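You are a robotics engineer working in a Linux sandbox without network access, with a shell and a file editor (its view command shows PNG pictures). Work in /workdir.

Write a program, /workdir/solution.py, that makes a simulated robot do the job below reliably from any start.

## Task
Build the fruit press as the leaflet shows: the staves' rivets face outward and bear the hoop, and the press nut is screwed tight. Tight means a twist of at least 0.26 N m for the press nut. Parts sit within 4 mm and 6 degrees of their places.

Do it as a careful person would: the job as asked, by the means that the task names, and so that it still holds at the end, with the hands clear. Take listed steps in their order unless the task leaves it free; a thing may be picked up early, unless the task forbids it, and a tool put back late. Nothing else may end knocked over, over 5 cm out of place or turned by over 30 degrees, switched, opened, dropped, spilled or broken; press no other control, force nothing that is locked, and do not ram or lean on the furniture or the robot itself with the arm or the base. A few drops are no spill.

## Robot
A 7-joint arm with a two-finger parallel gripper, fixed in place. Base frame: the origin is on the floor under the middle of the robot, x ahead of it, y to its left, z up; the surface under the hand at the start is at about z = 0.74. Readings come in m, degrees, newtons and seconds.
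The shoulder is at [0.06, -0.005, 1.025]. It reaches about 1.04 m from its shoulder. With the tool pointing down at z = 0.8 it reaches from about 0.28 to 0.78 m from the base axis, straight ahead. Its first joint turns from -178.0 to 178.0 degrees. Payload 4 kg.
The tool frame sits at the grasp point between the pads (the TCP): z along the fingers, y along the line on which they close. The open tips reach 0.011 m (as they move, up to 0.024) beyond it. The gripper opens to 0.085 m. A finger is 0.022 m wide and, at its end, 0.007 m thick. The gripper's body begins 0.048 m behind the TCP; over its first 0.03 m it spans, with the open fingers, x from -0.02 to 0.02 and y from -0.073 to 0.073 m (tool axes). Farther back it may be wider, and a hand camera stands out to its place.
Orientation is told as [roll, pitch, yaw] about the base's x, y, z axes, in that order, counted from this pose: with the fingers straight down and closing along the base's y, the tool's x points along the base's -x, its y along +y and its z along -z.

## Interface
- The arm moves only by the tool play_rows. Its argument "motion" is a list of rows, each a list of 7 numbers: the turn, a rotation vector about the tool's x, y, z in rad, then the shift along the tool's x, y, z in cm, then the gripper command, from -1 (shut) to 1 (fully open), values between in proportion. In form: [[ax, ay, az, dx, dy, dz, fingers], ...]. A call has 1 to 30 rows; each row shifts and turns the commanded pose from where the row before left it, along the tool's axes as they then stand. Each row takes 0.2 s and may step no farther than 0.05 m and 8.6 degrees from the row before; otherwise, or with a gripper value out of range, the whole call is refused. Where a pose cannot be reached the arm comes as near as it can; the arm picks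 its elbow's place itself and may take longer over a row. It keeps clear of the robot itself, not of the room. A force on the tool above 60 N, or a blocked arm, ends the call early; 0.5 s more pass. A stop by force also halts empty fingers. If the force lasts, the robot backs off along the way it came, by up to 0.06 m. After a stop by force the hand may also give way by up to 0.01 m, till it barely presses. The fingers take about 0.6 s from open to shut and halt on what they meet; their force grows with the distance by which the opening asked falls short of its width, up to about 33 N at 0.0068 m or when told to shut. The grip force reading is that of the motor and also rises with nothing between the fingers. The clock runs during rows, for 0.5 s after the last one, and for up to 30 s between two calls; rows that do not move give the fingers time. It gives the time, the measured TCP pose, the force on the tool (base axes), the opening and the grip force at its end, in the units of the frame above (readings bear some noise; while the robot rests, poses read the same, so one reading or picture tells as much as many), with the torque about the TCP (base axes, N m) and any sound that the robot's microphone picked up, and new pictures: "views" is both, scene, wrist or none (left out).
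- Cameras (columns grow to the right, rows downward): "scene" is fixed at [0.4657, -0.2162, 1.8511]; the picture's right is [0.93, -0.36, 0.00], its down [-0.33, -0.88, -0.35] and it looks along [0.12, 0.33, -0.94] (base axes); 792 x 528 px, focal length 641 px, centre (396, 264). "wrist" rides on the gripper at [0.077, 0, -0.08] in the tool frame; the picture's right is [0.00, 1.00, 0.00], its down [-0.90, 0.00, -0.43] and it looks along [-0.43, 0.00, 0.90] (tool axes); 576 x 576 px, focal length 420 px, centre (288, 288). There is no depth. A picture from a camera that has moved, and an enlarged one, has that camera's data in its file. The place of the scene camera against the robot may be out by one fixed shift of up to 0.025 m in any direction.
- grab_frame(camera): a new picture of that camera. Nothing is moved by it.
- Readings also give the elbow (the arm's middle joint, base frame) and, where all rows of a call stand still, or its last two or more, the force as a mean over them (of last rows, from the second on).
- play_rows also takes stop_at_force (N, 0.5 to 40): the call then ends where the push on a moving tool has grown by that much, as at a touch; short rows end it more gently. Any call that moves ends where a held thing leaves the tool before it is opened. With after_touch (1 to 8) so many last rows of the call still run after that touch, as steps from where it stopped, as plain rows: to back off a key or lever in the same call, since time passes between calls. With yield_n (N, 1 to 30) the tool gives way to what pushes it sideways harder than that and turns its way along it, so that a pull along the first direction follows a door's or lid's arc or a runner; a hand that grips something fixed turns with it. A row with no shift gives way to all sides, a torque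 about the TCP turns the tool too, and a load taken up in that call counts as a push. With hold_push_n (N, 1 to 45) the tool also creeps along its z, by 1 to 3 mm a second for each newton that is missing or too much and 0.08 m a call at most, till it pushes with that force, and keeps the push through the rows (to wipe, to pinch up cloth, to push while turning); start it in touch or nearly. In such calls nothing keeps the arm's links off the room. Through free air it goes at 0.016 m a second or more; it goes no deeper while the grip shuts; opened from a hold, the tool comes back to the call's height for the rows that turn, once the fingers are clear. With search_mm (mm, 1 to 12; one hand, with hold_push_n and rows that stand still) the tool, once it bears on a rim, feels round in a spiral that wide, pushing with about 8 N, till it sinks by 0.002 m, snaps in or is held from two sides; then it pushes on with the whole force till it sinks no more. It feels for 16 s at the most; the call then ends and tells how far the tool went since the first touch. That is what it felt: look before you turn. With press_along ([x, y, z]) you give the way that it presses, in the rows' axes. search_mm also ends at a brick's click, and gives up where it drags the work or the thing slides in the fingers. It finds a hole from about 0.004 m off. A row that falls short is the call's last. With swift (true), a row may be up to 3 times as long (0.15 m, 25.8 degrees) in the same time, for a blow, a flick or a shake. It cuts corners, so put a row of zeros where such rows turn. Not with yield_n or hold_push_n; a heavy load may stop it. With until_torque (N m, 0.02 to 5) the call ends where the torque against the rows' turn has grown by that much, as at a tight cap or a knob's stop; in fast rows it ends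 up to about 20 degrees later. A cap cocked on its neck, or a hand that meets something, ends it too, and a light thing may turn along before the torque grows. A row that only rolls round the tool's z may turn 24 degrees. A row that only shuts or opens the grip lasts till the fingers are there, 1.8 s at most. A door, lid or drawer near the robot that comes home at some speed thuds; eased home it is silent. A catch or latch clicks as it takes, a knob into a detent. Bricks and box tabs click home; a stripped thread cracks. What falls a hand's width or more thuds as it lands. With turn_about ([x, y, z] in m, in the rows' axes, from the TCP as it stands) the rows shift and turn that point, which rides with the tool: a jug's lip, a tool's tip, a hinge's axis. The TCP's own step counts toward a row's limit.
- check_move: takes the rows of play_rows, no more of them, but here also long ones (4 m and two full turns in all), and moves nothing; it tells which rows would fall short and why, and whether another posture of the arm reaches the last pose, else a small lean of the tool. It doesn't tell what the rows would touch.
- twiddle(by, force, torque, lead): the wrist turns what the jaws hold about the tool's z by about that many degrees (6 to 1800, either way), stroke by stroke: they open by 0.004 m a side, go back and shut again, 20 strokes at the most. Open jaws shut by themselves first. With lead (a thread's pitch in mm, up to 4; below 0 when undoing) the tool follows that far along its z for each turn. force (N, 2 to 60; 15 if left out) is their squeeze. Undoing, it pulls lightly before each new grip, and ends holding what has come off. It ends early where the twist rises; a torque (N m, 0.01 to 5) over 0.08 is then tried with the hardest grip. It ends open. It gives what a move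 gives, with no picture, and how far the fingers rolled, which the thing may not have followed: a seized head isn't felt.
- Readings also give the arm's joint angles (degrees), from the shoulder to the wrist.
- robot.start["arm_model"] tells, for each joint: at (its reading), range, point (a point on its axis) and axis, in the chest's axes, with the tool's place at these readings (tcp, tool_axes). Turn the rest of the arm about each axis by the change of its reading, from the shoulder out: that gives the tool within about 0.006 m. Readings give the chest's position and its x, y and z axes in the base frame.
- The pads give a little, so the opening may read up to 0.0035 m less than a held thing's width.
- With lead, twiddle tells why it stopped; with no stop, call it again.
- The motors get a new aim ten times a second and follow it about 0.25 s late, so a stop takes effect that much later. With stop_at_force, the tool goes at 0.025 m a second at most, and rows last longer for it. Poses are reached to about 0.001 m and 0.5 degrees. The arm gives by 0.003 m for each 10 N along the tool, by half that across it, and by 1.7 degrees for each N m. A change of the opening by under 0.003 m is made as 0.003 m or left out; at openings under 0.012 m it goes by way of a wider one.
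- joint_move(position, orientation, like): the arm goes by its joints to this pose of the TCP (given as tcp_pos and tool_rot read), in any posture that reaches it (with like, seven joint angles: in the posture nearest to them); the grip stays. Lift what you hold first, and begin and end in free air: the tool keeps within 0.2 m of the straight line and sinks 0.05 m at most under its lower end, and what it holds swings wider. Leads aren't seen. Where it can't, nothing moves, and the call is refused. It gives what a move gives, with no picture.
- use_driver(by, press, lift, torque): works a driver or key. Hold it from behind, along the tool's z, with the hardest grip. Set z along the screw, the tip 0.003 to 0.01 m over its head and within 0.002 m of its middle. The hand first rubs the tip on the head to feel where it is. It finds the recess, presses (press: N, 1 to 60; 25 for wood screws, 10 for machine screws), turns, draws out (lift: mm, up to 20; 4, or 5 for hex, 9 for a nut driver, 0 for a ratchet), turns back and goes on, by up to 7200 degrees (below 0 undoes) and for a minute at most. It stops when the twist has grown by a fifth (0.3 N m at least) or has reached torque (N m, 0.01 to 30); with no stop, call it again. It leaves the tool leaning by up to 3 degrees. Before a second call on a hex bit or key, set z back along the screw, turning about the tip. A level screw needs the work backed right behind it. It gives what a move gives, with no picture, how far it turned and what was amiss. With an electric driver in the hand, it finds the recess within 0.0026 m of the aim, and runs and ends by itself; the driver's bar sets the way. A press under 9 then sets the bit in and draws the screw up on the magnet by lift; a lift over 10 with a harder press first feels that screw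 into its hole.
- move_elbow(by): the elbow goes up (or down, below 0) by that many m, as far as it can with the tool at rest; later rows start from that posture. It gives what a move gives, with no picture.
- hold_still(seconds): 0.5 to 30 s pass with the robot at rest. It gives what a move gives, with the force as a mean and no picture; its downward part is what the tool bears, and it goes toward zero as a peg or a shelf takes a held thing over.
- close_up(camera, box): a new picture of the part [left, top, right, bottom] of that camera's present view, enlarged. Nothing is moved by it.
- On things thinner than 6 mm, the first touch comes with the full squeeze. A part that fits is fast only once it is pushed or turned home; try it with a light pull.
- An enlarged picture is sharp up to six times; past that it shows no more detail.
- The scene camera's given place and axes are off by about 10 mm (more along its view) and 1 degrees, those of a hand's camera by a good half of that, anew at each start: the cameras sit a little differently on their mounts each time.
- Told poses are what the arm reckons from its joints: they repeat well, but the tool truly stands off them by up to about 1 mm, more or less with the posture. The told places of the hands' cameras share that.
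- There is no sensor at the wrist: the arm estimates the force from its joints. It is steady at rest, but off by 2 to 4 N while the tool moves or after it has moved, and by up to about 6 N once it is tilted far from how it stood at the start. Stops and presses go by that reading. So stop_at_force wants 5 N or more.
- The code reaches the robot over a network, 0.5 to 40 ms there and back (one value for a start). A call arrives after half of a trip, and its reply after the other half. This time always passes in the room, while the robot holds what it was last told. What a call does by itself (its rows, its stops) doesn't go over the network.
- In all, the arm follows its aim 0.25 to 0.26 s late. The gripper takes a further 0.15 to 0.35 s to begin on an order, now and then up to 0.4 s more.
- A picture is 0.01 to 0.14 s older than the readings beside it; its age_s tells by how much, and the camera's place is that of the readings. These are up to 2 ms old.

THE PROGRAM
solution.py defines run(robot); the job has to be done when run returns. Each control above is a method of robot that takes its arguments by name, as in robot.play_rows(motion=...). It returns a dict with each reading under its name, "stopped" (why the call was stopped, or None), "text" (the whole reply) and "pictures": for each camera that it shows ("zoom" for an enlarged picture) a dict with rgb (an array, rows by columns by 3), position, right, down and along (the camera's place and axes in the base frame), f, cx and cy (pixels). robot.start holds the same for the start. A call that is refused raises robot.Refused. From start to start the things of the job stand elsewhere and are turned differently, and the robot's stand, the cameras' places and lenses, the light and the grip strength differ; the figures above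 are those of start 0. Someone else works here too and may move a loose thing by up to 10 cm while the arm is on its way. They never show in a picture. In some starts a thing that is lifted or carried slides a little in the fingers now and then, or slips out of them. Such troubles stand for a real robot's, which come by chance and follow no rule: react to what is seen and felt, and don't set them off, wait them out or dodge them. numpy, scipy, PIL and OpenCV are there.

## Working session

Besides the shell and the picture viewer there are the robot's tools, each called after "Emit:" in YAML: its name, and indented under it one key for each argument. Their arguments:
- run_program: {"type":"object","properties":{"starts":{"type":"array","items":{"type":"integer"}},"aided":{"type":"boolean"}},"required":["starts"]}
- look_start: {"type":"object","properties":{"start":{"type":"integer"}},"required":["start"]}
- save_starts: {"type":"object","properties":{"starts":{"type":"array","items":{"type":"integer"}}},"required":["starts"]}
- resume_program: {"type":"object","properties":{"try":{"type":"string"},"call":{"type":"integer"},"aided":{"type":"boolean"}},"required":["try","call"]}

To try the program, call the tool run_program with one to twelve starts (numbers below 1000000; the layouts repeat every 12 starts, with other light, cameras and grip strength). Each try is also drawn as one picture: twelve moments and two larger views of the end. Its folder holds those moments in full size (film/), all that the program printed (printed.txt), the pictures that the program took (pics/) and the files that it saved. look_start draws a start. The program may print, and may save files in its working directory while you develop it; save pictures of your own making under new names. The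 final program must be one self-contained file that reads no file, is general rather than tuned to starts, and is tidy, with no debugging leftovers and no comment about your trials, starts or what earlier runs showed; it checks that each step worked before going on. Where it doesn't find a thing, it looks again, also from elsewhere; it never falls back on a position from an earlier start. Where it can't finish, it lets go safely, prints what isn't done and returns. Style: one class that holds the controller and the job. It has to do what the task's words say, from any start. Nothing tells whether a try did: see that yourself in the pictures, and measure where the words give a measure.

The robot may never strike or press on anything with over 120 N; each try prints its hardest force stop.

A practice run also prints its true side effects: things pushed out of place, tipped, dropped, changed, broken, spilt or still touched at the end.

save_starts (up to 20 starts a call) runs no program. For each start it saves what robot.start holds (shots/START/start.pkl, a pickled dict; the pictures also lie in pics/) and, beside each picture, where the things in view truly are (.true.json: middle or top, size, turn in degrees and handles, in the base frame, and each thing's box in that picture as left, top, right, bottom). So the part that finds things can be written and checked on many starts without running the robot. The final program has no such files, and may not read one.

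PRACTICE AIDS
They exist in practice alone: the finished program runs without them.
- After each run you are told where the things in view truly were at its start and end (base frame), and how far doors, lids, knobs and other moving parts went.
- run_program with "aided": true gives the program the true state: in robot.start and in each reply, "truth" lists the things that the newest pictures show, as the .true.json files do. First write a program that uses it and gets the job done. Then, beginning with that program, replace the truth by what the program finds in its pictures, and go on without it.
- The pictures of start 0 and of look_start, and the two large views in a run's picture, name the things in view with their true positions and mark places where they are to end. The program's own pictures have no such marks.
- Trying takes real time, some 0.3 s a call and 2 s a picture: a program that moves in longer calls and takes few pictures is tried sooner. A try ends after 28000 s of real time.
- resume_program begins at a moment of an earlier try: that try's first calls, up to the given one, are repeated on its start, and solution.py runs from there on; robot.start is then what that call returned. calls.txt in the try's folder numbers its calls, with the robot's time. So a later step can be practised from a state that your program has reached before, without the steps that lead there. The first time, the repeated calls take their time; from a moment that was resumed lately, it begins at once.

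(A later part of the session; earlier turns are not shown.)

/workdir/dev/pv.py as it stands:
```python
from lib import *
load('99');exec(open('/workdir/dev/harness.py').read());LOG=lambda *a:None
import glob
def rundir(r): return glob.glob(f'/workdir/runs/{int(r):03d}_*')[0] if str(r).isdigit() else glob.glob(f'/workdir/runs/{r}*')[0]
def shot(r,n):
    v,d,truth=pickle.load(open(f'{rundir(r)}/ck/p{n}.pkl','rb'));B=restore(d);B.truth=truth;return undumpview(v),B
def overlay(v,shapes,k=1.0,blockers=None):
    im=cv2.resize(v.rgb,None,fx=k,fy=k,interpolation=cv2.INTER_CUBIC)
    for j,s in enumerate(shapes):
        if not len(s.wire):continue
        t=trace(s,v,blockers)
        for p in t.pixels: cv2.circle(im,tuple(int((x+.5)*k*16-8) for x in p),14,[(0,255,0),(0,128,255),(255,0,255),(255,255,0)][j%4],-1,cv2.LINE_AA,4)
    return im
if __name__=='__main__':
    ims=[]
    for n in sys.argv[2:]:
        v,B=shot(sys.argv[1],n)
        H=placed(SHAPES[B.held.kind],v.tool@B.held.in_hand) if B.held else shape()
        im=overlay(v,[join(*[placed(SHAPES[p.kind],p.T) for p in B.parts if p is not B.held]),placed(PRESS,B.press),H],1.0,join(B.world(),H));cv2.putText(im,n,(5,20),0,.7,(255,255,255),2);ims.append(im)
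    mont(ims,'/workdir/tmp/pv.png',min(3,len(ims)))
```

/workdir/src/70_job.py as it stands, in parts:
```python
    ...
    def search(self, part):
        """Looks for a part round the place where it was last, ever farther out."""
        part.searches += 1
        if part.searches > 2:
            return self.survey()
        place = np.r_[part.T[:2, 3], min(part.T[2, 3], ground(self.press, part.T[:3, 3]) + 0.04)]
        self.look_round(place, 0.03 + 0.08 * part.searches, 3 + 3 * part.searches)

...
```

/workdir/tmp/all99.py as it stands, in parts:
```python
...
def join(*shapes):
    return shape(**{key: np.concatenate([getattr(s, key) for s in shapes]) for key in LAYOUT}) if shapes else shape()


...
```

```bash
cd /workdir && grep -n -E "MOVE|SCREW|REVIEW|TROUBLE|hold Mz|SEARCH|NOMOVE|stock" runs/026_start59/log.txt | cut -c1-600 | tail -50
```

```text
699:MOVE stave>rack firm c2.8 w30 g7 l25/60 sure False to [-217.0, 95.0, -3.0] from [-260.1, -79.7, -49.2]
739:MOVE stave>rack firm c1.7 w30 g7 l0/0 sure False to [-273.0, 5.0, -3.0] from [-217.2, 94.9, -3.1]
771:MOVE stave>press firm c1.7 w9 g7 l15/15 sure True to [58.5, 19.0, 33.0] from [-272.9, 4.7, -3.0]
804:MOVE push [38.6, 141.8, 0.0] l40 from [-99.4, 3.9, -49.0]
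816:SEARCH stave 0 [-56.8, 141.2, -53.5]
823:  stock s778 6 views; new [('stave', 0.74, [-51, 127, -54], 1, 0)] lacking {}
825:MOVE stave>flat firm c2.1 w30 g7 l1/0 sure True to [-240.0, -80.0, -50.5] from [-50.5, 127.4, -53.7]
847:MOVE stave>rack firm c3.6 w30 g7 l30/60 sure True to [-217.0, 95.0, -3.0] from [-240.4, -79.0, -53.5]
877:MOVE stave>press firm c1.8 w9 g7 l15/15 sure True to [-58.5, 19.0, 33.0] from [-216.1, 95.4, -3.1]
914:REVIEW [('st', 0.6, 1, 5.5, 0.4, 0.4), ('st', 0.62, 1, 8.9, 0.5, 0.7), ('st', 0.65, 1, 3.8, 0.8, 1.1), ('dr', 0.77, 1, 0.0, 0.7, 0.2), ('st', 0.68, 1, 8.3, 0.7, 1.6), ('st', 0.67, 1, 7.3, 0.3, 0.6), ('st', 0.68, 1, 9.7, 0.7, 1.4), ('st', 0.37, 1, 8.7, 2.2, 4.6), ('st', 0.63, 1, 8.9, 0.5, 0.2), ('st', 0.57, 1, 9.0, 0.8, 0.4), ('st', 0.61, 1, 7.6, 0.4, 0.3)]
916:MOVE hoop>press firm c1.2 w12 g7 l15/15 sure True to [0.0, 0.0, 70.5] from [235.0, 78.1, -47.8]
948:MOVE plate>press firm c1.3 w32 g7 l30/30 sure True to [0.0, 0.0, 79.0] from [177.0, -109.9, -41.4]
980:MOVE block>press firm c0.8 w54 g7 l14/15 sure True to [1.7, -31.9, 93.0] from [-426.3, -125.3, -40.0]
990:TROUBLE 926 RuntimeError('the block has slipped out of the fingers')
992:SEARCH block 0 [-250.4, -11.7, 166.3]
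999:  stock s944 6 views; new [('block', 0.79, [-344, -46, -47], 1, 0)] lacking {}
1001:MOVE block>flat firm c2.2 w54 g7 l30/60 sure True to [220.0, -0.0, -37.0] from [-344.3, -45.8, -47.0]
1023:MOVE block>press firm c0.8 w54 g7 l15/15 sure True to [1.7, -31.9, 93.0] from [219.9, 0.0, -40.0]
1053:MOVE block>flat firm c1.6 w54 g7 l45/45 sure True to [220.0, -20.0, -37.0] from [-288.3, -191.5, -58.1]
1074:TROUBLE 1009 RuntimeError('the block is not where it was')
1076:SEARCH block 0 [220.0, -20.0, -40.0]
1083:   hold Mz -0.42
1084:  stock s1027 6 views; new [('block', 0.84, [223, -21, -40], 1, 0)] lacking {}
1086:MOVE block>press firm c0.9 w54 g7 l0/0 sure True to [-1.6, 32.0, 93.0] from [223.4, -20.8, -40.0]
1116:MOVE thrust disc>press firm c1.5 w58 g7 l1/0 sure True to [0.0, 0.0, 117.0] from [282.1, -151.0, -52.5]
1148:MOVE washer>press firm c2.8 w36 g7 l29/30 sure True to [-0.0, 0.0, 129.5] from [378.1, -74.8, -48.8]
1182:MOVE press nut>press firm c0.8 w32 g7 l14/15 sure True to [0.0, 0.0, 152.7] from [404.7, 25.3, -43.3]
1192:TROUBLE 1116 RuntimeError('the press nut has slipped out of the fingers')
1194:SEARCH press nut 0 [211.2, 71.4, 156.0]
1201:  stock s1134 6 views; new [('press', 0.74, [214, 75, -42], 1, 0)] lacking {}
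1203:MOVE press nut>press firm c3.8 w10 g7 l30/60 sure True to [0.0, 0.0, 152.7] from [214.2, 75.3, -42.5]
1234:SCREW 152.3
1247:SCREW 151.8
1259:SCREW 150.6
1271:SCREW 148.9
1283:SCREW 148.9
1295:SCREW 147.5
1307:SCREW 147.1
1319:SCREW 145.4
1331:SCREW 144.2
1343:SCREW 143.5
1355:SCREW 142.1
1367:SCREW 141.1
1379:SCREW 141.0
1388:   hold Mz 0.41
1390:   hold Mz 0.5
1392:   hold Mz 0.62
1394:   hold Mz 0.61
1396:   hold Mz 0.87
1406:REVIEW [('pl', 0.8, 1, 0.0, 0.8, 3.0), ('st', 0.66, 1, 6.1, 1.0, 0.6), ('st', 0.69, 1, 9.4, 0.6, 0.5), ('st', 0.56, 1, 5.3, 1.9, 1.1), ('th', 0.82, 1, 0.0, 1.4, 0.1), ('dr', 0.64, 1, 0.0, 0.5, 0.2), ('st', 0.63, 1, 9.3, 1.0, 1.6), ('st', 0.61, 1, 7.3, 0.5, 0.8), ('st', 0.59, 1, 9.7, 0.2, 1.6), ('st', 0.48, 0, 8.7, 3.6, 3.0), ('wa', 0.9, 1, 0.0, 0.6, 0.1), ('st', 0.64, 1, 10.0, 0.6, 1.3), ('ho', 0.76, 1, 0.0, 1.7, 0.5), ('st', 0.6, 1, 9.7, 0.8, 1.0), ('st', 0.58, 1, 7.6, 0.7, 0.8), ('bl', 0.83, 1, 0.0, 1.3, 0.3), ('bl', 0.83, 1, 0.0, 1.2, 0.6), ('pr', 0.63, 1, 0.0, 12.1, 0.5)]
```

```bash
cd /workdir && sed -n 1209,1300p runs/026_start45/log.txt | cut -c1-200; sed -n 1528,1590p runs/026_start45/log.txt | cut -c1-700
```

```text
MOVE plate>press firm c1.2 w32 g7 l30/30 sure True to [0.0, 0.0, 79.0] from [190.4, -79.6, -42.4]
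   #1129 r13  t1640.6 F[1.8, -0.1, -2.1] Mz-0.06 w46.5 z0.8495  
  p1131 confirm plate credit 0.90 [-0.0, -0.0, 0.1] [-0.2, -0.1, 0.6] 
   #1132 r2  t1642.6 F[1.4, 2.6, -2.6] Mz-0.14 w46.5 z0.8147  
   #1133 r5 stop_a=8 t1644.2 F[1.1, 2.1, -1.6] Mz-0.11 w46.5 z0.7955  
   #1134 r4 stop_a=6 t1645.5 F[1.1, 2.2, -3.3] Mz-0.15 w46.5 z0.7898  
   #1135 r1  t1647.4 F[-0.1, 1.9, -1.0] Mz0.0 w31.9 z0.7896  
   #1136 r4 stop_a=20 t1648.7 F[0.2, 0.0, -4.3] Mz0.06 w31.9 z0.802  
   #1137 r3  t1649.9 F[0.7, -0.5, -4.0] Mz0.01 w31.9 z0.8347  
   #1138 r14  t1653.3 F[1.8, 0.6, -3.4] Mz0.0 w31.9 z1.0249  
  p1140 hold credit 0.93 [0.0, -0.3, 0.0] [0.7, -0.0, 0.2]
   #1141 r1  t1655.1 F[2.5, -0.1, -3.7] Mz0.08 w31.9 z1.0237  
  bring 113.0 -> [0.2, -0.2, 0.1] [0.2, 0.1, 113.4]
   #1142 r4 stop_a=8 t1656.5 F[0.7, 1.3, -3.0] Mz0.08 w31.9 z1.0082  
  bring 98.0 -> [0.0, 0.3, 0.1] [0.4, 0.1, 97.8]
  p1144 hold credit 0.93 [0.0, -0.0, -0.0] [0.0, 0.0, 0.0]
  p1144 sight [0.0, 0.0, 0.0]
   #1145 r2 stop_a=6 t1658.5 F[1.5, 0.1, -3.9] Mz0.15 w31.9 z1.0053  
  bring 95.5 -> [-0.3, 0.1, 0.0] [0.3, -0.3, 95.0]
   #1146 r2 stop_a=6 t1659.5 F[1.2, 0.6, -4.0] Mz0.13 w31.9 z1.0028  
  bring 93.0 -> [-0.2, -0.3, -0.5] [0.0, 0.7, 92.5]
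   #1147 r11 stop_a=6 t1662.2 F[1.0, 0.8, -3.0] Mz0.12 w31.9 z0.9932  
  bring 82.0 -> [0.3, -0.2, 0.0] [-0.3, -1.0, 82.9]
   #1148 r16 stop_a=10 t1666.0 F[1.2, 1.7, -3.0] Mz0.14 w31.9 z0.9136  
  bring 4.0 -> [-0.2, -0.0, 0.2] [-0.5, -0.5, 3.3]
   #1149 r11 stop_a=7 t1668.4 F[1.5, 0.0, -1.7] Mz0.17 w31.9 z0.9106 stopped in row 9: the force on the tool changed by as much as was aske 
  bring -7.0 -> [-0.2, -0.0, 0.1] [0.0, -0.1, 0.3]
   #1150 r1  t1669.3 F[1.5, 0.0, -2.0] Mz0.18 w40.9 z0.9105  
   #1151 r3  t1670.4 F[-0.2, 1.9, -3.0] Mz-0.1 w40.9 z0.9283  
   #1152 r2  t1671.4 F[1.0, -1.1, -3.7] Mz-0.01 w40.9 z0.9709  
  p1154 confirm plate credit 0.83 [0.1, -0.0, 0.3] [-0.1, -0.3, 0.1] 
CHECKPOINT 1154  clock 1672.4 real 2265 cpu 187 rss 566 {'play': 1555, 'hold': 189, 'grab': 135, 'clos': 8}
MOVE block>press firm c2.3 w22 g7 l12/30 sure True to [1.8, -32.2, 93.0] from [-162.4, 176.0, -43.4]
   #1155 r15  t1678.0 F[2.4, 0.3, -0.6] Mz0.28 w36.1 z0.8635  
  p1157 confirm block credit 0.65 [-0.1, -0.0, -0.4] [-0.1, -0.1, 0.7] 
   #1158 r2  t1680.3 F[1.9, 0.7, -0.9] Mz0.19 w36.1 z0.8248  
   #1159 r5 stop_a=8 t1681.8 F[0.7, 0.1, -1.1] Mz0.2 w36.1 z0.8036  
   #1160 r5 stop_a=6 t1683.3 F[0.1, 1.0, -1.6] Mz0.12 w36.1 z0.7954  
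   #1161 r1  t1684.5 F[0.1, 0.9, -1.5] Mz0.12 w22.1 z0.7953  
   #1162 r4 stop_a=20 t1685.8 F[1.0, 0.5, -1.8] Mz0.15 w22.1 z0.808  
   #1163 r3  t1687.0 F[1.4, 0.3, 0.1] Mz0.22 w22.1 z0.8395  
   #1164 r30  t1693.7 F[1.4, 0.8, -2.7] Mz0.06 w22.1 z1.1015  
   #1165 r8  t1695.9 F[0.7, 0.6, -3.3] Mz0.07 w22.1 z1.028  
  p1167 hold credit 0.93 [-0.0, -1.1, -0.0] [-0.4, 0.1, -0.2]
   #1168 r5  t1698.5 F[0.6, -0.8, -2.5] Mz0.23 w22.1 z0.9538  
  bring 29.0 -> [-0.1, 0.3, 0.0] [-0.4, 0.1, 28.6]
   #1169 r3 stop_a=8 t1699.7 F[2.3, 0.5, -2.2] Mz0.01 w22.1 z0.9395  
  bring 14.0 -> [0.1, -0.1, -0.0] [0.1, 0.6, 14.4]
  p1171 hold credit 0.93 [-0.0, -0.2, -0.0] [-0.2, 0.0, 0.2]
  p1171 sight [0.3, -0.0, 0.1]
   #1172 r2 stop_a=6 t1701.7 F[1.6, 1.2, -3.8] Mz-0.06 w22.1 z0.9368  
  bring 11.5 -> [-0.1, 0.3, 0.1] [0.3, -0.5, 11.4]
   #1173 r2 stop_a=6 t1702.6 F[1.5, 0.2, -2.2] Mz0.0 w22.1 z0.9343  
  bring 9.0 -> [0.1, -0.2, 0.1] [-0.3, 0.8, 9.0]
   #1174 r8 stop_a=6 t1704.8 F[1.3, -0.4, -2.1] Mz0.02 w22.1 z0.9274  
  bring 2.0 -> [0.1, -0.2, 0.1] [0.4, -0.4, 2.1]
   #1175 r10 stop_a=7 t1706.9 F[0.4, 0.6, -0.9] Mz-0.1 w22.1 z0.9257 stopped in row 8: the force on the tool changed by as much as was aske 
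  bring -7.0 -> [-0.1, 0.3, -0.4] [-0.4, 0.1, 0.3]
   #1176 r1  t1708.1 F[1.0, 0.5, -1.9] Mz-0.09 w31.1 z0.9256  
   #1177 r3  t1709.2 F[1.8, 0.8, -2.9] Mz-0.11 w31.1 z0.9433  
   #1178 r2  t1710.2 F[-0.1, 0.5, -1.8] Mz-0.01 w31.1 z0.9872  
  p1180 confirm block credit 0.85 [0.1, 0.0, -0.7] [0.0, -0.1, 0.1] 
CHECKPOINT 1180  clock 1711.2 real 2327 cpu 188 rss 566 {'play': 1608, 'hold': 193, 'grab': 138, 'clos': 8}
MOVE block>press firm c0.8 w54 g7 l0/0 sure True to [-1.5, 31.7, 93.0] from [-452.8, -62.3, -51.0]
   #1181 r24  t1717.2 F[1.6, 0.1, -0.8] Mz0.12 w68.3 z0.8362  
  p1183 confirm block credit 0.78 [0.1, 0.1, 0.0] [-0.3, 0.0, -0.0] 
   #1184 r2  t1719.3 F[-0.9, 0.5, -1.0] Mz0.25 w68.3 z0.7977  
   #1185 r5 stop_a=8 t1720.8 F[0.6, 0.4, -1.2] Mz0.15 w68.3 z0.7755  
   #1186 r4 stop_a=6 t1722.2 F[0.0, 1.1, -1.2] Mz0.18 w68.3 z0.7681  
   #1187 r1  t1723.9 F[-0.1, 1.0, -1.0] Mz0.17 w54.0 z0.7683  
   #1188 r4 stop_a=20 t1725.2 F[1.8, 1.0, -3.0] Mz0.2 w54.0 z0.7805  
   #1189 r3  t1726.3 F[2.0, 0.2, -2.7] Mz0.16 w54.0 z0.8135  
   #1190 r14  t1729.8 F[0.6, 0.2, -2.8] Mz0.07 w54.0 z1.0148  
  p1192 hold credit 0.92 [0.0, 0.1, -0.0] [0.2, 0.0, -0.3]
   #1193 r5  t1732.4 F[0.8, -0.7, -1.3] Mz0.13 w54.0 z0.941  
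  bring 29.0 -> [-0.4, -0.0, -0.0] [0.6, 0.0, 29.2]
   #1194 r4 stop_a=8 t1733.8 F[1.2, 1.6, -2.1] Mz0.19 w54.0 z0.9256  
  bring 14.0 -> [0.3, -0.2, -0.0] [-0.2, -0.3, 13.8]
  p1196 hold credit 0.93 [0.0, 0.2, -0.0] [0.0, 0.0, 0.0]
  p1196 sight [0.0, -0.4, 0.0]
   #1197 r2 stop_a=6 t1735.8 F[1.7, 0.3, -2.2] Mz0.19 w54.0 z0.9237  
  bring 11.5 -> [-0.3, 0.1, 0.2] [0.1, 0.1, 11.8]
   #1198 r2 stop_a=6 t1736.9 F[1.0, 2.0, -3.2] Mz0.15 w54.0 z0.9201  
  bring 9.0 -> [0.1, 0.0, -0.1] [-0.1, 0.1, 8.2]
   #1199 r7 stop_a=6 t1738.8 F[1.6, 0.6, -1.3] Mz0.19 w54.0 z0.914  
  bring 2.0 -> [0.1, 0.0, -0.1] [-0.5, -0.0, 2.1]
   #1200 r10 stop_a=7 t1741.0 F[0.9, 0.4, 0.0] Mz0.18 w54.0 z0.9123 stopped in row 8: the force on the tool changed by as much as was aske 
  bring -7.0 -> [0.0, -0.1, -0.1] [0.1, 0.3, 0.4]
   #1201 r1  t1742.1 F[1.1, 0.6, -1.2] Mz0.18 w62.7 z0.9122  
   #1202 r3  t1743.3 F[-0.4, -0.7, -3.1] Mz0.13 w62.7 z0.9323  
   #1203 r2  t1744.2 F[0.6, 0.9, -0.6] Mz0.05 w62.7 z0.9823  
  p1205 confirm block credit 0.80 [0.1, -0.0, -0.1] [-0.1, -0.2, 0.4] 
SCREW 141.5
   #1404 r25  t2111.0 F[0.2, 0.7, -1.6] Mz0.26 w45.9 z1.0346  
  p1406 confirm press nut credit 0.81 [-0.1, -0.0, 0.2] [0.3, 0.1, 0.4] 
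   #1407 r2  t2113.1 F[0.5, 1.1, -0.5] Mz0.2 w45.9 z0.9952  
   #1408 r5 stop_a=8 t2114.6 F[1.8, 1.1, -0.9] Mz0.16 w45.9 z0.973  
   #1409 r4 stop_a=6 t2115.9 F[1.5, 1.1, -0.6] Mz0.09 w45.9 z0.9651  
   #1410 r1  t2117.8 F[1.3, 2.0, -0.7] Mz0.1 w31.9 z0.9653  
   #1411 r30 hold_p=8 until_=0.55 t2124.3 F[-2.0, 0.4, 9.8] Mz0.22 w31.9 z0.9631  
   #1412 r1  t2125.7 F[0.9, 2.3, -1.0] Mz0.11 w41.2 z0.9631  
   #1413 r3  t2126.8 F[2.0, 0.9, -1.5] Mz0.17 w41.2 z0.9771  
   #1414 r2  t2127.8 F[2.2, 1.2, -1.3] Mz0.16 w41.2 z1.0267  
CHECKPOINT 1414  clock 2127.8 real 3053 cpu 198 rss 566 {'play': 2287, 'hold': 215, 'grab': 153, 'clos': 8}
SCREW 141.0
   #1415 r25  t2133.4 F[1.3, 0.5, -1.5] Mz0.07 w45.9 z1.0287  
  p1417 confirm press nut credit 0.82 [-0.1, 0.0, 1.2] [0.2, 0.2, 0.0] 
   #1418 r2  t2135.4 F[2.4, 1.0, -0.9] Mz0.19 w45.9 z0.9941  
   #1419 r5 stop_a=8 t2137.1 F[0.9, 2.1, -1.8] Mz0.12 w45.9 z0.9728  
   #1420 r5 stop_a=6 t2138.6 F[2.1, 1.1, -1.5] Mz0.22 w45.9 z0.9637  
   #1421 r1  t2140.3 F[4.5, 1.8, -2.5] Mz0.22 w31.9 z0.9638  
   #1422 r30 hold_p=8 until_=0.55 t2145.2 F[1.7, 1.0, -1.2] Mz0.04 w31.6 z0.9579 stopped in row 14: the torque grew by the amount asked; the commanded  
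   #1424 r2  t2147.2 F[0.9, 0.3, -1.2] Mz0.57 w31.6 z0.9579  
   #1426 r2  t2149.1 F[1.0, -1.0, -1.9] Mz0.58 w31.6 z0.9578  
   #1428 r2  t2151.1 F[1.9, 0.1, -3.1] Mz0.63 w31.9 z0.9578  
   #1430 r2  t2153.1 F[2.4, 1.3, -2.0] Mz0.56 w31.9 z0.9578  
   #1432 r2  t2155.1 F[2.3, 0.9, -2.8] Mz0.66 w31.9 z0.9578  
   #1434 r2  t2157.0 F[1.5, 1.4, -1.8] Mz0.65 w31.9 z0.9578  
   #1436 r2  t2159.0 F[1.0, -0.3, -0.6] Mz0.56 w31.9 z0.9578  
   #1438 r2  t2161.0 F[1.6, -0.5, -1.3] Mz0.76 w31.9 z0.9577  
   hold Mz 0.45
   #1440 r2  t2162.9 F[1.4, 0.5, -1.6] Mz0.64 w31.9 z0.9577  
   #1442 r2  t2164.9 F[1.6, 1.0, -1.3] Mz0.7 w31.9 z0.9577  
   hold Mz 0.43
   #1444 r2  t2166.9 F[0.2, -0.1, -0.3] Mz0.62 w31.9 z0.9577  
   hold Mz 0.43
   #1446 r2  t2168.9 F[2.3, 1.8, -0.5] Mz0.75 w31.9 z0.9577  
   #1448 r2  t2170.8 F[1.5, 1.5, 0.0] Mz0.77 w31.9 z0.9576  
   hold Mz 0.46
   #1450 r2  t2172.8 F[2.2, 1.0, -1.0] Mz0.79 w31.9 z0.9576  
   hold Mz 0.41
   #1452 r2  t2174.8 F[2.9, 1.2, -1.6] Mz0.93 w31.9 z0.9576  
   hold Mz 0.52
   #1454 r2  t2176.7 F[1.7, 0.3, -1.3] Mz0.82 w31.9 z0.9576  
   hold Mz 0.5
   #1456 r2  t2178.7 F[2.0, -0.2, -1.9] Mz1.03 w31.9 z0.9576  
   hold Mz 0.57
   #1458 r2  t2180.7 F[1.7, 0.0, -0.2] Mz1.03 w31.9 z0.9575  
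   hold Mz 0.6
   #1460 r2  t2182.7 F[2.6, 3.1, -2.4] Mz1.08 w31.9 z0.9575  
   hold Mz 0.64
   #1462 r1  t2184.6 F[0.5, 3.3, -1.9] Mz0.2 w41.7 z0.9574  
   #1463 r3  t2185.9 F[1.9, 0.1, -1.8] Mz0.18 w41.7 z0.9783  
   #1464 r2  t2186.9 F[1.4, 1.0, -3.2] Mz0.0 w41.7 z1.0277  
CHECKPOINT 1464  clock 2186.9 real 3328 cpu 198 rss 566 {'play': 2437, 'hold': 339, 'grab': 154, 'clos': 8}
   #1465 r9  t2189.5 F[0.9, 0.8, -4.4] Mz-0.07 w41.7 z1.0088  
   #1468 r6  t2192.6 F[1.0, -1.1, -2.0] Mz0.31 w41.7 z1.0093  
   #1471 r15  t2197.3 F[0.3, 0.3, -0.2] Mz0.19 w41.7 z1.0496  
   #1474 r16  t2202.2 F[0.8, 0.6, -0.8] Mz0.14 w41.7 z1.0488  
   #1477 r10  t2206.4 F[1.8, -1.2, -2.5] Mz0.28 w41.7 z1.0485  
REVIEW [('st', 0.71, 1, 6.0, 1.1, 1.0), ('pr', 0.61, 1, 0.0, 11.9, 0.8), ('wa', 0.75, 1, 0.0, 1.3, 0.5), ('pl', 0.7, 1, 0.0, 0.5, 3.0), ('dr', 0.62, 1, 0.0, 0.8, 0.3), ('bl', 0.43, 1, 0.0, 1.9, 2.8), ('st', 0.56, 1, 8.3, 0.8, 1.1), ('st', 0.55, 1, 2.7, 1.2, 1.1), ('st', 0.61, 1, 10.0, 0.6, 0.8), ('st', 0.54, 1, 7.1, 0.4, 0.4), ('st', 0.68, 1, 5.1, 0.6, 2.2), ('th', 0.77, 1, 0.0, 1.2, 0.3), ('st', 0.62, 1, 5.6, 1.4, 1.1), ('bl', 0.39, 1, 0.0, 1.9, 2.5), ('ho', 0.68, 1, 0.0, 1.9, 0.3), ('st', 0.6, 1, 9.5, 0.5, 0.4), ('st', 0.63, 1, 7.9, 0.8, 0.9), ('st', 0.63, 1, 5.9, 1.6, 1.3)]
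CHECKPOINT 1479 end clock 2207.4 real 3345 cpu 199 rss 566 {'play': 2447, 'hold': 342, 'grab': 157, 'clos': 8}
```

View /workdir/runs/026_start45/film.png

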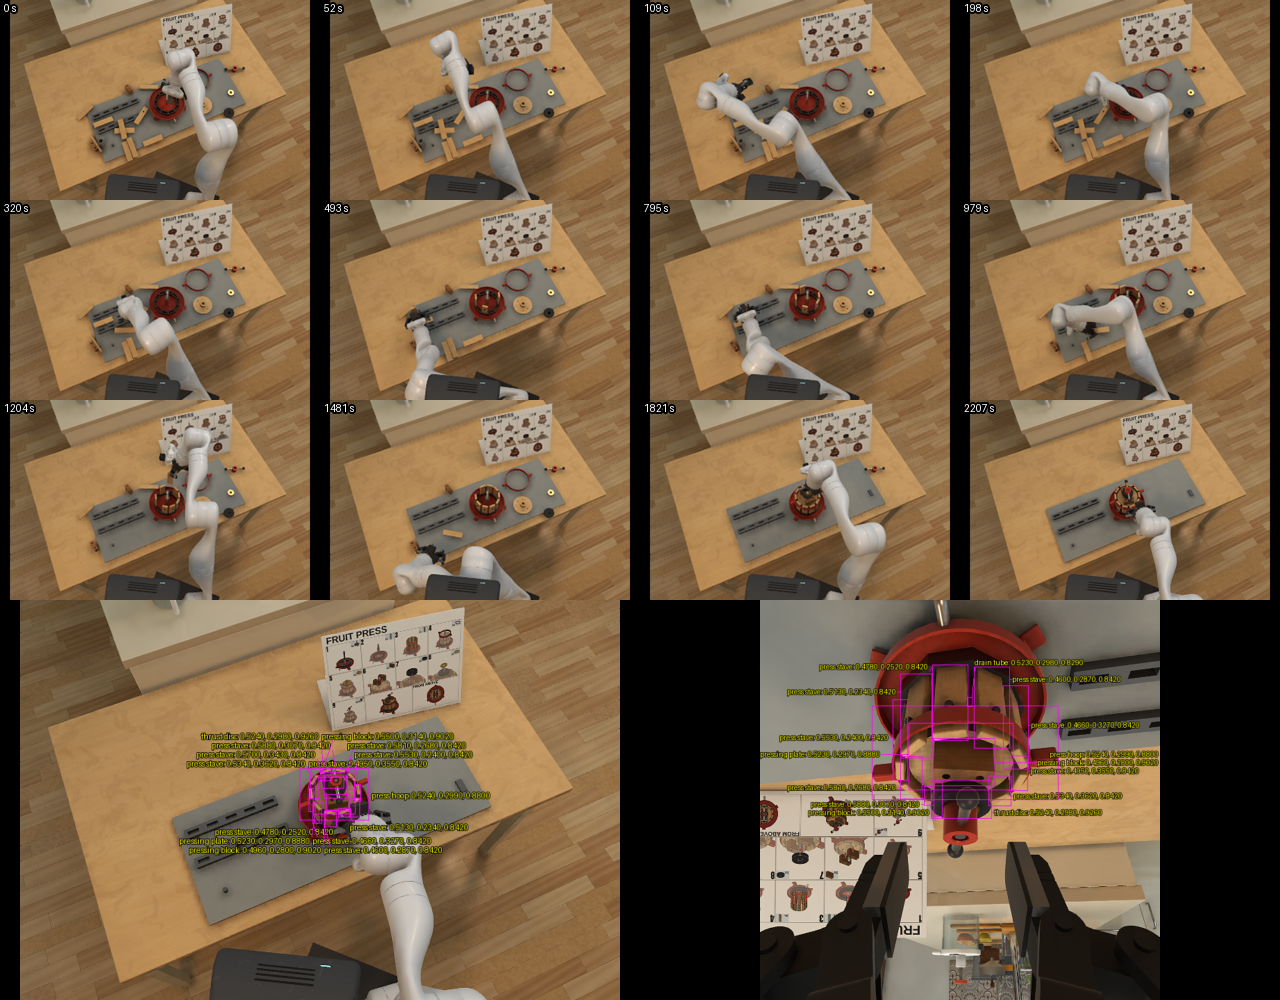

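```bash
cd /workdir && cat > dev/tq.py <<'EOF'
import sys,glob,re
for d in sorted(glob.glob('/workdir/runs/02[2-9]_start*')+glob.glob('/workdir/runs/03*_start*')):
    try: L=open(d+'/log.txt').read().split('\n')
    except: continue
    idx=[i for i,l in enumerate(L) if l.startswith('SCREW')]
    if not idx: continue
    seg=L[idx[-1]:]
    out=[]
    for l in seg:
        if l.startswith('CHECK'): break
        m=re.search(r'#\d+ r(\d+) (\S*).* Mz(\S+) w(\S+) z(\S+) ?(.*)',l)
        if m:
            if m[1]=='30': out.append(f"[W {m[3]} w{m[4]} z{m[5]} {m[6][8:18]}]")
            elif m[1] in('1','2'): out.append(f"r{m[1]}:{m[3]}"+(f"/w{m[4]}" if m[4]!='31.9' else ''))
        elif 'hold Mz' in l: out.append('h'+l.split()[-1])
    print(d.split('/')[-1],len(idx),' '.join(out))
EOF
python3 dev/tq.py
```

```text
022_start16 14 r2:0.08/w46.0 r1:0.42 [W -0.07 w31.5 z0.966 in row 2: ] r2:0.78/w31.5 h0.62 r2:1.25 h1.01 r1:0.05/w41.2 r2:0.09/w41.2
022_start22 8 r2:0.16/w46.5 r1:0.13/w32.0 [W 0.02 w32.0 z0.9694 ] r1:0.01/w41.3 r2:-0.1/w41.3
023_start25 13 r2:0.05/w46.4 r1:0.13 [W 0.24 w31.6 z0.9617 in row 12:] r2:0.47/w31.6 r2:0.64 h0.53 r2:0.62 h0.41 r2:0.76 h0.54 r2:0.89 h0.59 r2:1.01/w32.4 h0.68 r1:0.14/w41.5 r2:0.07/w41.5
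023_start28 13 r2:0.19/w46.4 r1:0.05/w32.0 [W -0.01 w31.6 z0.963 in row 11:] r2:0.47/w32.0 r2:0.77/w32.0 h0.61 r2:0.89/w32.0 h0.65 r1:0.09/w41.2 r2:-0.03/w41.2
023_start30 13 r2:-0.01/w45.9 r1:0.25/w32.1 [W -0.12 w31.6 z0.9629 in row 12:] r2:0.84/w32.1 r2:1.12/w32.1 h0.74 r1:0.07/w41.3 r2:-0.1/w41.3
023_start34 13 r2:-0.07/w45.9 r1:-0.09/w31.8 [W -0.16 w31.4 z0.963 in row 12:] r2:0.35/w31.4 r2:0.62/w31.8 r2:0.76/w31.8 h0.55 r2:1.02/w31.8 h0.85 r1:0.04/w41.1 r2:-0.08/w41.1
024_start29 13 r2:-0.02/w45.9 r1:-0.12 [W -0.01 w31.6 z0.9659 in row 6: ] r2:0.36/w31.6 r2:0.27 r2:0.18 r2:0.24 r2:0.22 r2:0.16/w31.6 r2:0.13/w31.6 r2:0.25/w31.3 r2:0.46/w31.6 r2:0.53/w31.6 r2:0.49 r2:0.65 h0.51 r2:0.69 r2:0.91 h0.49 r2:0.94 h0.64 r1:-0.18/w41.2 r2:-0.19/w41.2
024_start32 13 r2:-0.02/w46.0 r1:0.03 [W 0.14 w31.7 z0.9611 in row 11:] r2:0.67 h0.49 r2:0.61 r2:0.72 h0.44 r2:1.07 h0.84 r1:0.14/w41.1 r2:-0.09/w41.1
024_start33 13 r2:0.08/w46.4 r1:0.16/w32.0 [W -0.13 w32.0 z0.9619 in row 12:] r2:0.65/w32.0 r2:0.67/w32.0 h0.48 r2:0.94/w32.4 h0.56 r2:1.14/w32.4 h0.71 r1:0.05/w41.6 r2:0.02/w41.6
024_start36 13 r2:0.07/w46.1 r1:-0.05 [W 0.11 w31.6 z0.9614 in row 11:] r2:0.79 h0.57 r2:0.86 h0.72 r1:0.13/w41.2 r2:0.07/w41.2
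024_start47 13 r2:0.13/w46.0 r1:0.02/w32.0 [W -0.23 w31.2 z0.9652 in row 7: ] r2:0.57/w31.2 h0.5 r2:0.52/w31.7 r2:0.42/w31.7 h0.43 r2:0.54/w31.7 h0.49 r2:0.56/w32.0 r2:0.44/w32.0 r2:0.42/w32.0 r2:0.41/w31.7 r2:0.41/w31.7 r2:0.52/w31.2 h0.46 r2:0.94/w31.7 h0.7 r1:0.27/w40.8 r2:0.07/w40.8
025_start37 13 r2:0.07/w46.0 r1:0.09/w32.0 [W -0.09 w31.6 z0.9613 in row 13:] r2:0.81/w31.6 h0.46 r2:0.87/w32.0 h0.53 r2:0.95/w32.0 h0.68 r1:0.0/w41.2 r2:-0.07/w41.2
025_start38 13 r2:0.16/w46.0 r1:0.14/w32.0 [W 0.11 w31.2 z0.9649 in row 6: ] r2:0.46/w31.6 r2:0.62/w31.6 h0.45 r2:0.58/w31.6 r2:0.54/w31.6 h0.55 r2:0.57/w32.0 r2:0.44/w32.0 h0.46 r2:0.41/w32.0 r2:0.18/w31.6 r2:0.27/w31.6 r2:0.36/w31.2 r2:0.59/w31.6 r2:0.63/w31.6 r2:0.94/w32.0 h0.62 r2:0.82/w32.0 h0.46 r2:1.11/w32.0 h0.98 r1:0.05/w41.2 r2:0.02/w41.2
025_start39 13 r2:0.27/w46.1 r1:0.14 [W 0.0 w31.7 z0.9644 in row 7: ] r2:0.5/w31.7 h0.42 r2:0.32 r2:0.14 r2:0.3 r2:0.16 r2:-0.06/w31.7 r2:0.18/w31.7 r2:0.42/w31.7 r2:0.6/w31.7 r2:0.49/w31.7 r2:0.74 h0.45 r2:0.7 h0.48 r2:0.71 h0.55 r2:1.22 h0.95 r1:-0.2/w41.3 r2:-0.05/w41.3
025_start41 13 r2:-0.12/w46.0 r1:-0.1/w32.0 [W -0.2 w31.6 z0.9646 in row 6: ] r2:0.15/w32.0 r2:0.16/w32.0 r2:0.26/w32.0 r2:0.12/w32.0 r2:0.07/w31.6 r2:0.09/w31.2 r2:0.3/w31.6 r2:0.38/w31.6 r2:0.33/w31.6 r2:0.35/w31.6 r2:0.54/w32.0 r2:0.52/w32.0 r2:0.77/w32.0 h0.55 r2:0.78/w32.0 h0.48 r2:1.06/w32.0 h0.73 r1:0.02/w41.3 r2:0.0/w41.3
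025_start42 13 r2:0.09/w46.0 r1:0.06/w32.0 [W -0.07 w31.5 z0.9639 in row 11:] r2:0.71/w31.5 r2:0.76/w32.0 h0.44 r2:0.88/w32.0 h0.6 r2:0.99/w32.0 h0.79 r1:-0.03/w41.3 r2:-0.08/w41.3
025_start43 13 r2:0.02/w45.9 r1:0.04 [W 0.01 w31.6 z0.9637 in row 12:] r2:0.48/w31.6 r2:0.66 h0.44 r2:0.83 h0.5 r2:0.97 h0.65 r1:0.07/w41.2 r2:0.0/w41.2
026_start40 13 r2:0.06/w46.1 r1:0.0 [W -0.17 w31.6 z0.963 in row 11:] r2:0.59/w31.6 h0.53 r2:0.62 r2:0.67 h0.42 r2:0.82 h0.68 r1:-0.15/w41.2 r2:0.07/w41.5
026_start44 13 r2:0.0/w45.9 r1:0.14/w32.1 [W 0.27 w31.5 z0.9644 in row 12:] r2:0.91/w31.5 h0.65 r1:0.24/w40.8 r2:-0.05/w40.8
026_start45 13 r2:0.19/w45.9 r1:0.22 [W 0.04 w31.6 z0.9579 in row 14:] r2:0.57/w31.6 r2:0.58/w31.6 r2:0.63 r2:0.56 r2:0.66 r2:0.65 r2:0.56 r2:0.76 h0.45 r2:0.64 r2:0.7 h0.43 r2:0.62 h0.43 r2:0.75 r2:0.77 h0.46 r2:0.79 h0.41 r2:0.93 h0.52 r2:0.82 h0.5 r2:1.03 h0.57 r2:1.03 h0.6 r2:1.08 h0.64 r1:0.2/w41.7 r2:0.0/w41.7
026_start46 13 r2:0.28/w46.1 r1:0.18/w32.0 [W 0.16 w31.7 z0.9644 in row 6: ] r2:0.56/w31.7 r2:0.58/w31.7 r2:0.51/w31.7 r2:0.42/w32.0 r2:0.36/w32.0 r2:0.36/w32.0 r2:0.19/w31.7 r2:0.39/w31.7 r2:0.51/w31.2 r2:0.48/w31.7 r2:0.48/w31.7 r2:0.7/w31.7 h0.54 r2:0.79/w32.0 h0.52 r2:0.94/w32.0 h0.64 r1:0.32/w41.3 r2:0.22/w41.3
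026_start48 13 r2:-0.08/w46.5 r1:-0.09 [W -0.13 w31.6 z0.9607 in row 12:] r2:0.51 r2:0.66 h0.53 r2:0.54 r2:0.92/w32.5 h0.55 r2:0.86/w32.5 h0.69 r1:-0.17/w41.5 r2:0.01/w41.5
026_start59 13 r2:-0.04/w46.0 r1:-0.1/w32.0 [W -0.13 w31.6 z0.9615 in row 12:] r2:0.61/w32.0 h0.41 r2:0.83/w32.0 h0.5 r2:0.85/w32.0 h0.62 r2:0.88/w32.0 h0.61 r2:0.94/w32.4 h0.87 r1:0.05/w41.6 r2:-0.15/w41.6
```

```bash
cd /workdir && ls runs/026_start45/ck | tail -30; ls runs/026_start45/ck | grep -E "^p14[0-9][0-9]" ; cat dev/pv2.py; cat dev/lib.py | head -40
```

```text
v114_140258746426144.pkl
v114_140258746428928.pkl
v114_140258746430656.pkl
v114_140258746467040.pkl
v114_140258746474192.pkl
v114_140258746556496.pkl
v114_140258747170432.pkl
v114_140258747217808.pkl
v114_140258747220224.pkl
v114_140258747220464.pkl
v114_140258747271728.pkl
v114_140258749161120.pkl
v114_140258749164336.pkl
v114_140258749743888.pkl
v114_140258749758768.pkl
v114_140258757900752.pkl
v114_140258758200912.pkl
v114_140258817315584.pkl
v651_140258703363856.pkl
v651_140258703369280.pkl
v651_140258704117472.pkl
v651_140258746557696.pkl
v651_140258758654176.pkl
v651_140259004859056.pkl
v880_140258703371056.pkl
v880_140258703642864.pkl
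v880_140258747167984.pkl
v880_140258747205136.pkl
v880_140258749754400.pkl
v880_140258749758096.pkl
p1406.pkl
p1417.pkl
p1467.pkl
p1470.pkl
p1473.pkl
p1476.pkl
p1479.pkl
from pv import *
ims=[]
for a in sys.argv[1:]:
  r,ns=a.split(':')
  for n in ns.split(','):
    v,B=shot(r,n)
    H=placed(SHAPES[B.held.kind],v.tool@B.held.in_hand) if B.held else shape()
    im=overlay(v,[join(*[placed(SHAPES[p.kind],p.T) for p in B.parts if p is not B.held]),placed(PRESS,B.press),H],1.0,join(B.world(),H));cv2.putText(im,str(n),(5,20),0,.7,(255,255,255),2);ims.append(im)
mont(ims,'/workdir/tmp/pv.png',min(4,len(ims)),0.8 if len(ims)>3 else 1)
import glob,pickle,sys,time
def load(upto='99'):
    g=sys._getframe(1).f_globals
    import os
    txt=''.join(open(f).read() for f in sorted(glob.glob('/workdir/src/*.py')) if f.split('/')[-1][:2]<=upto)
    f=f'/workdir/tmp/all{upto}.py';open(f+str(os.getpid()),'w').write(txt);os.replace(f+str(os.getpid()),f)
    exec(compile(txt,f,'exec'),g)
def mont(ims,out,cols=3,scale=1.):
    sys.path.insert(0,'/workdir'); import mont as m; m.mont(ims,out,cols,scale)
def dataset(path):
    g=sys._getframe(1).f_globals
    import numpy as np
    d=pickle.load(open(path if isinstance(path,str) else f'/workdir/data/s{path}.pkl','rb'))
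    d['views']=[undump(v,g) for v in d['views']]
    return g['Record'](**d)
def undump(v,g):
    view=g['make_view'](dict(rgb=v['rgb'],f=v['f'],cx=v['centre'][0]+.5,cy=v['centre'][1]+.5),v['eye'],g['Record'](**v['hand']))
    view.tool=v['tool'];return view
NAMES={'press stave':'stave','pressing block':'block','press hoop':'hoop','pressing plate':'plate','brass washer':'washer'}
def truths(d):
    import numpy as np
    return [(NAMES.get(t['name'],t['name']),np.array(t['centre']),t) for t in d.truth]
def crops(views,point,radius,shapes=(),n=6,size=280,blockers=None):
    g=sys._getframe(1).f_globals;import numpy as np,cv2
    out=[]
    for v in g['showing'](views,point,n):
        px,dep=g['project'](v,point);k=size/(2*radius*v.f/dep)
        M=np.array([[k,0,size/2-k*px[0]],[0,k,size/2-k*px[1]]])
        im=cv2.warpAffine(v.rgb,M,(size,size),flags=cv2.INTER_CUBIC)
        for j,s in enumerate(shapes):
            t=g['trace'](s,v,blockers)
            for p in t.pixels: cv2.circle(im,tuple(int(x*16) for x in M@np.r_[p,1]),14,[(0,255,0),(0,128,255),(255,0,255),(255,255,0)][j%4],-1,cv2.LINE_AA,4)
        out.append(im)
    return out+[np.zeros((size,size,3),np.uint8)]*(n-len(out))
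```

```bash
cd /workdir/dev && cat pv.py; python3 pv2.py 026_start45:1417,1467,1470,1473,1476,1479
```

```text
from lib import *
load('99');exec(open('/workdir/dev/harness.py').read());LOG=lambda *a:None
import glob
def rundir(r): return glob.glob(f'/workdir/runs/{int(r):03d}_*')[0] if str(r).isdigit() else glob.glob(f'/workdir/runs/{r}*')[0]
def shot(r,n):
    v,d,truth=pickle.load(open(f'{rundir(r)}/ck/p{n}.pkl','rb'));B=restore(d);B.truth=truth;return undumpview(v),B
def overlay(v,shapes,k=1.0,blockers=None):
    im=cv2.resize(v.rgb,None,fx=k,fy=k,interpolation=cv2.INTER_CUBIC)
    for j,s in enumerate(shapes):
        if not len(s.wire):continue
        t=trace(s,v,blockers)
        for p in t.pixels: cv2.circle(im,tuple(int((x+.5)*k*16-8) for x in p),14,[(0,255,0),(0,128,255),(255,0,255),(255,255,0)][j%4],-1,cv2.LINE_AA,4)
    return im
if __name__=='__main__':
    ims=[]
    for n in sys.argv[2:]:
        v,B=shot(sys.argv[1],n)
        H=placed(SHAPES[B.held.kind],v.tool@B.held.in_hand) if B.held else shape()
        im=overlay(v,[join(*[placed(SHAPES[p.kind],p.T) for p in B.parts if p is not B.held]),placed(PRESS,B.press),H],1.0,join(B.world(),H));cv2.putText(im,n,(5,20),0,.7,(255,255,255),2);ims.append(im)
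    mont(ims,'/workdir/tmp/pv.png',min(3,len(ims)))
```

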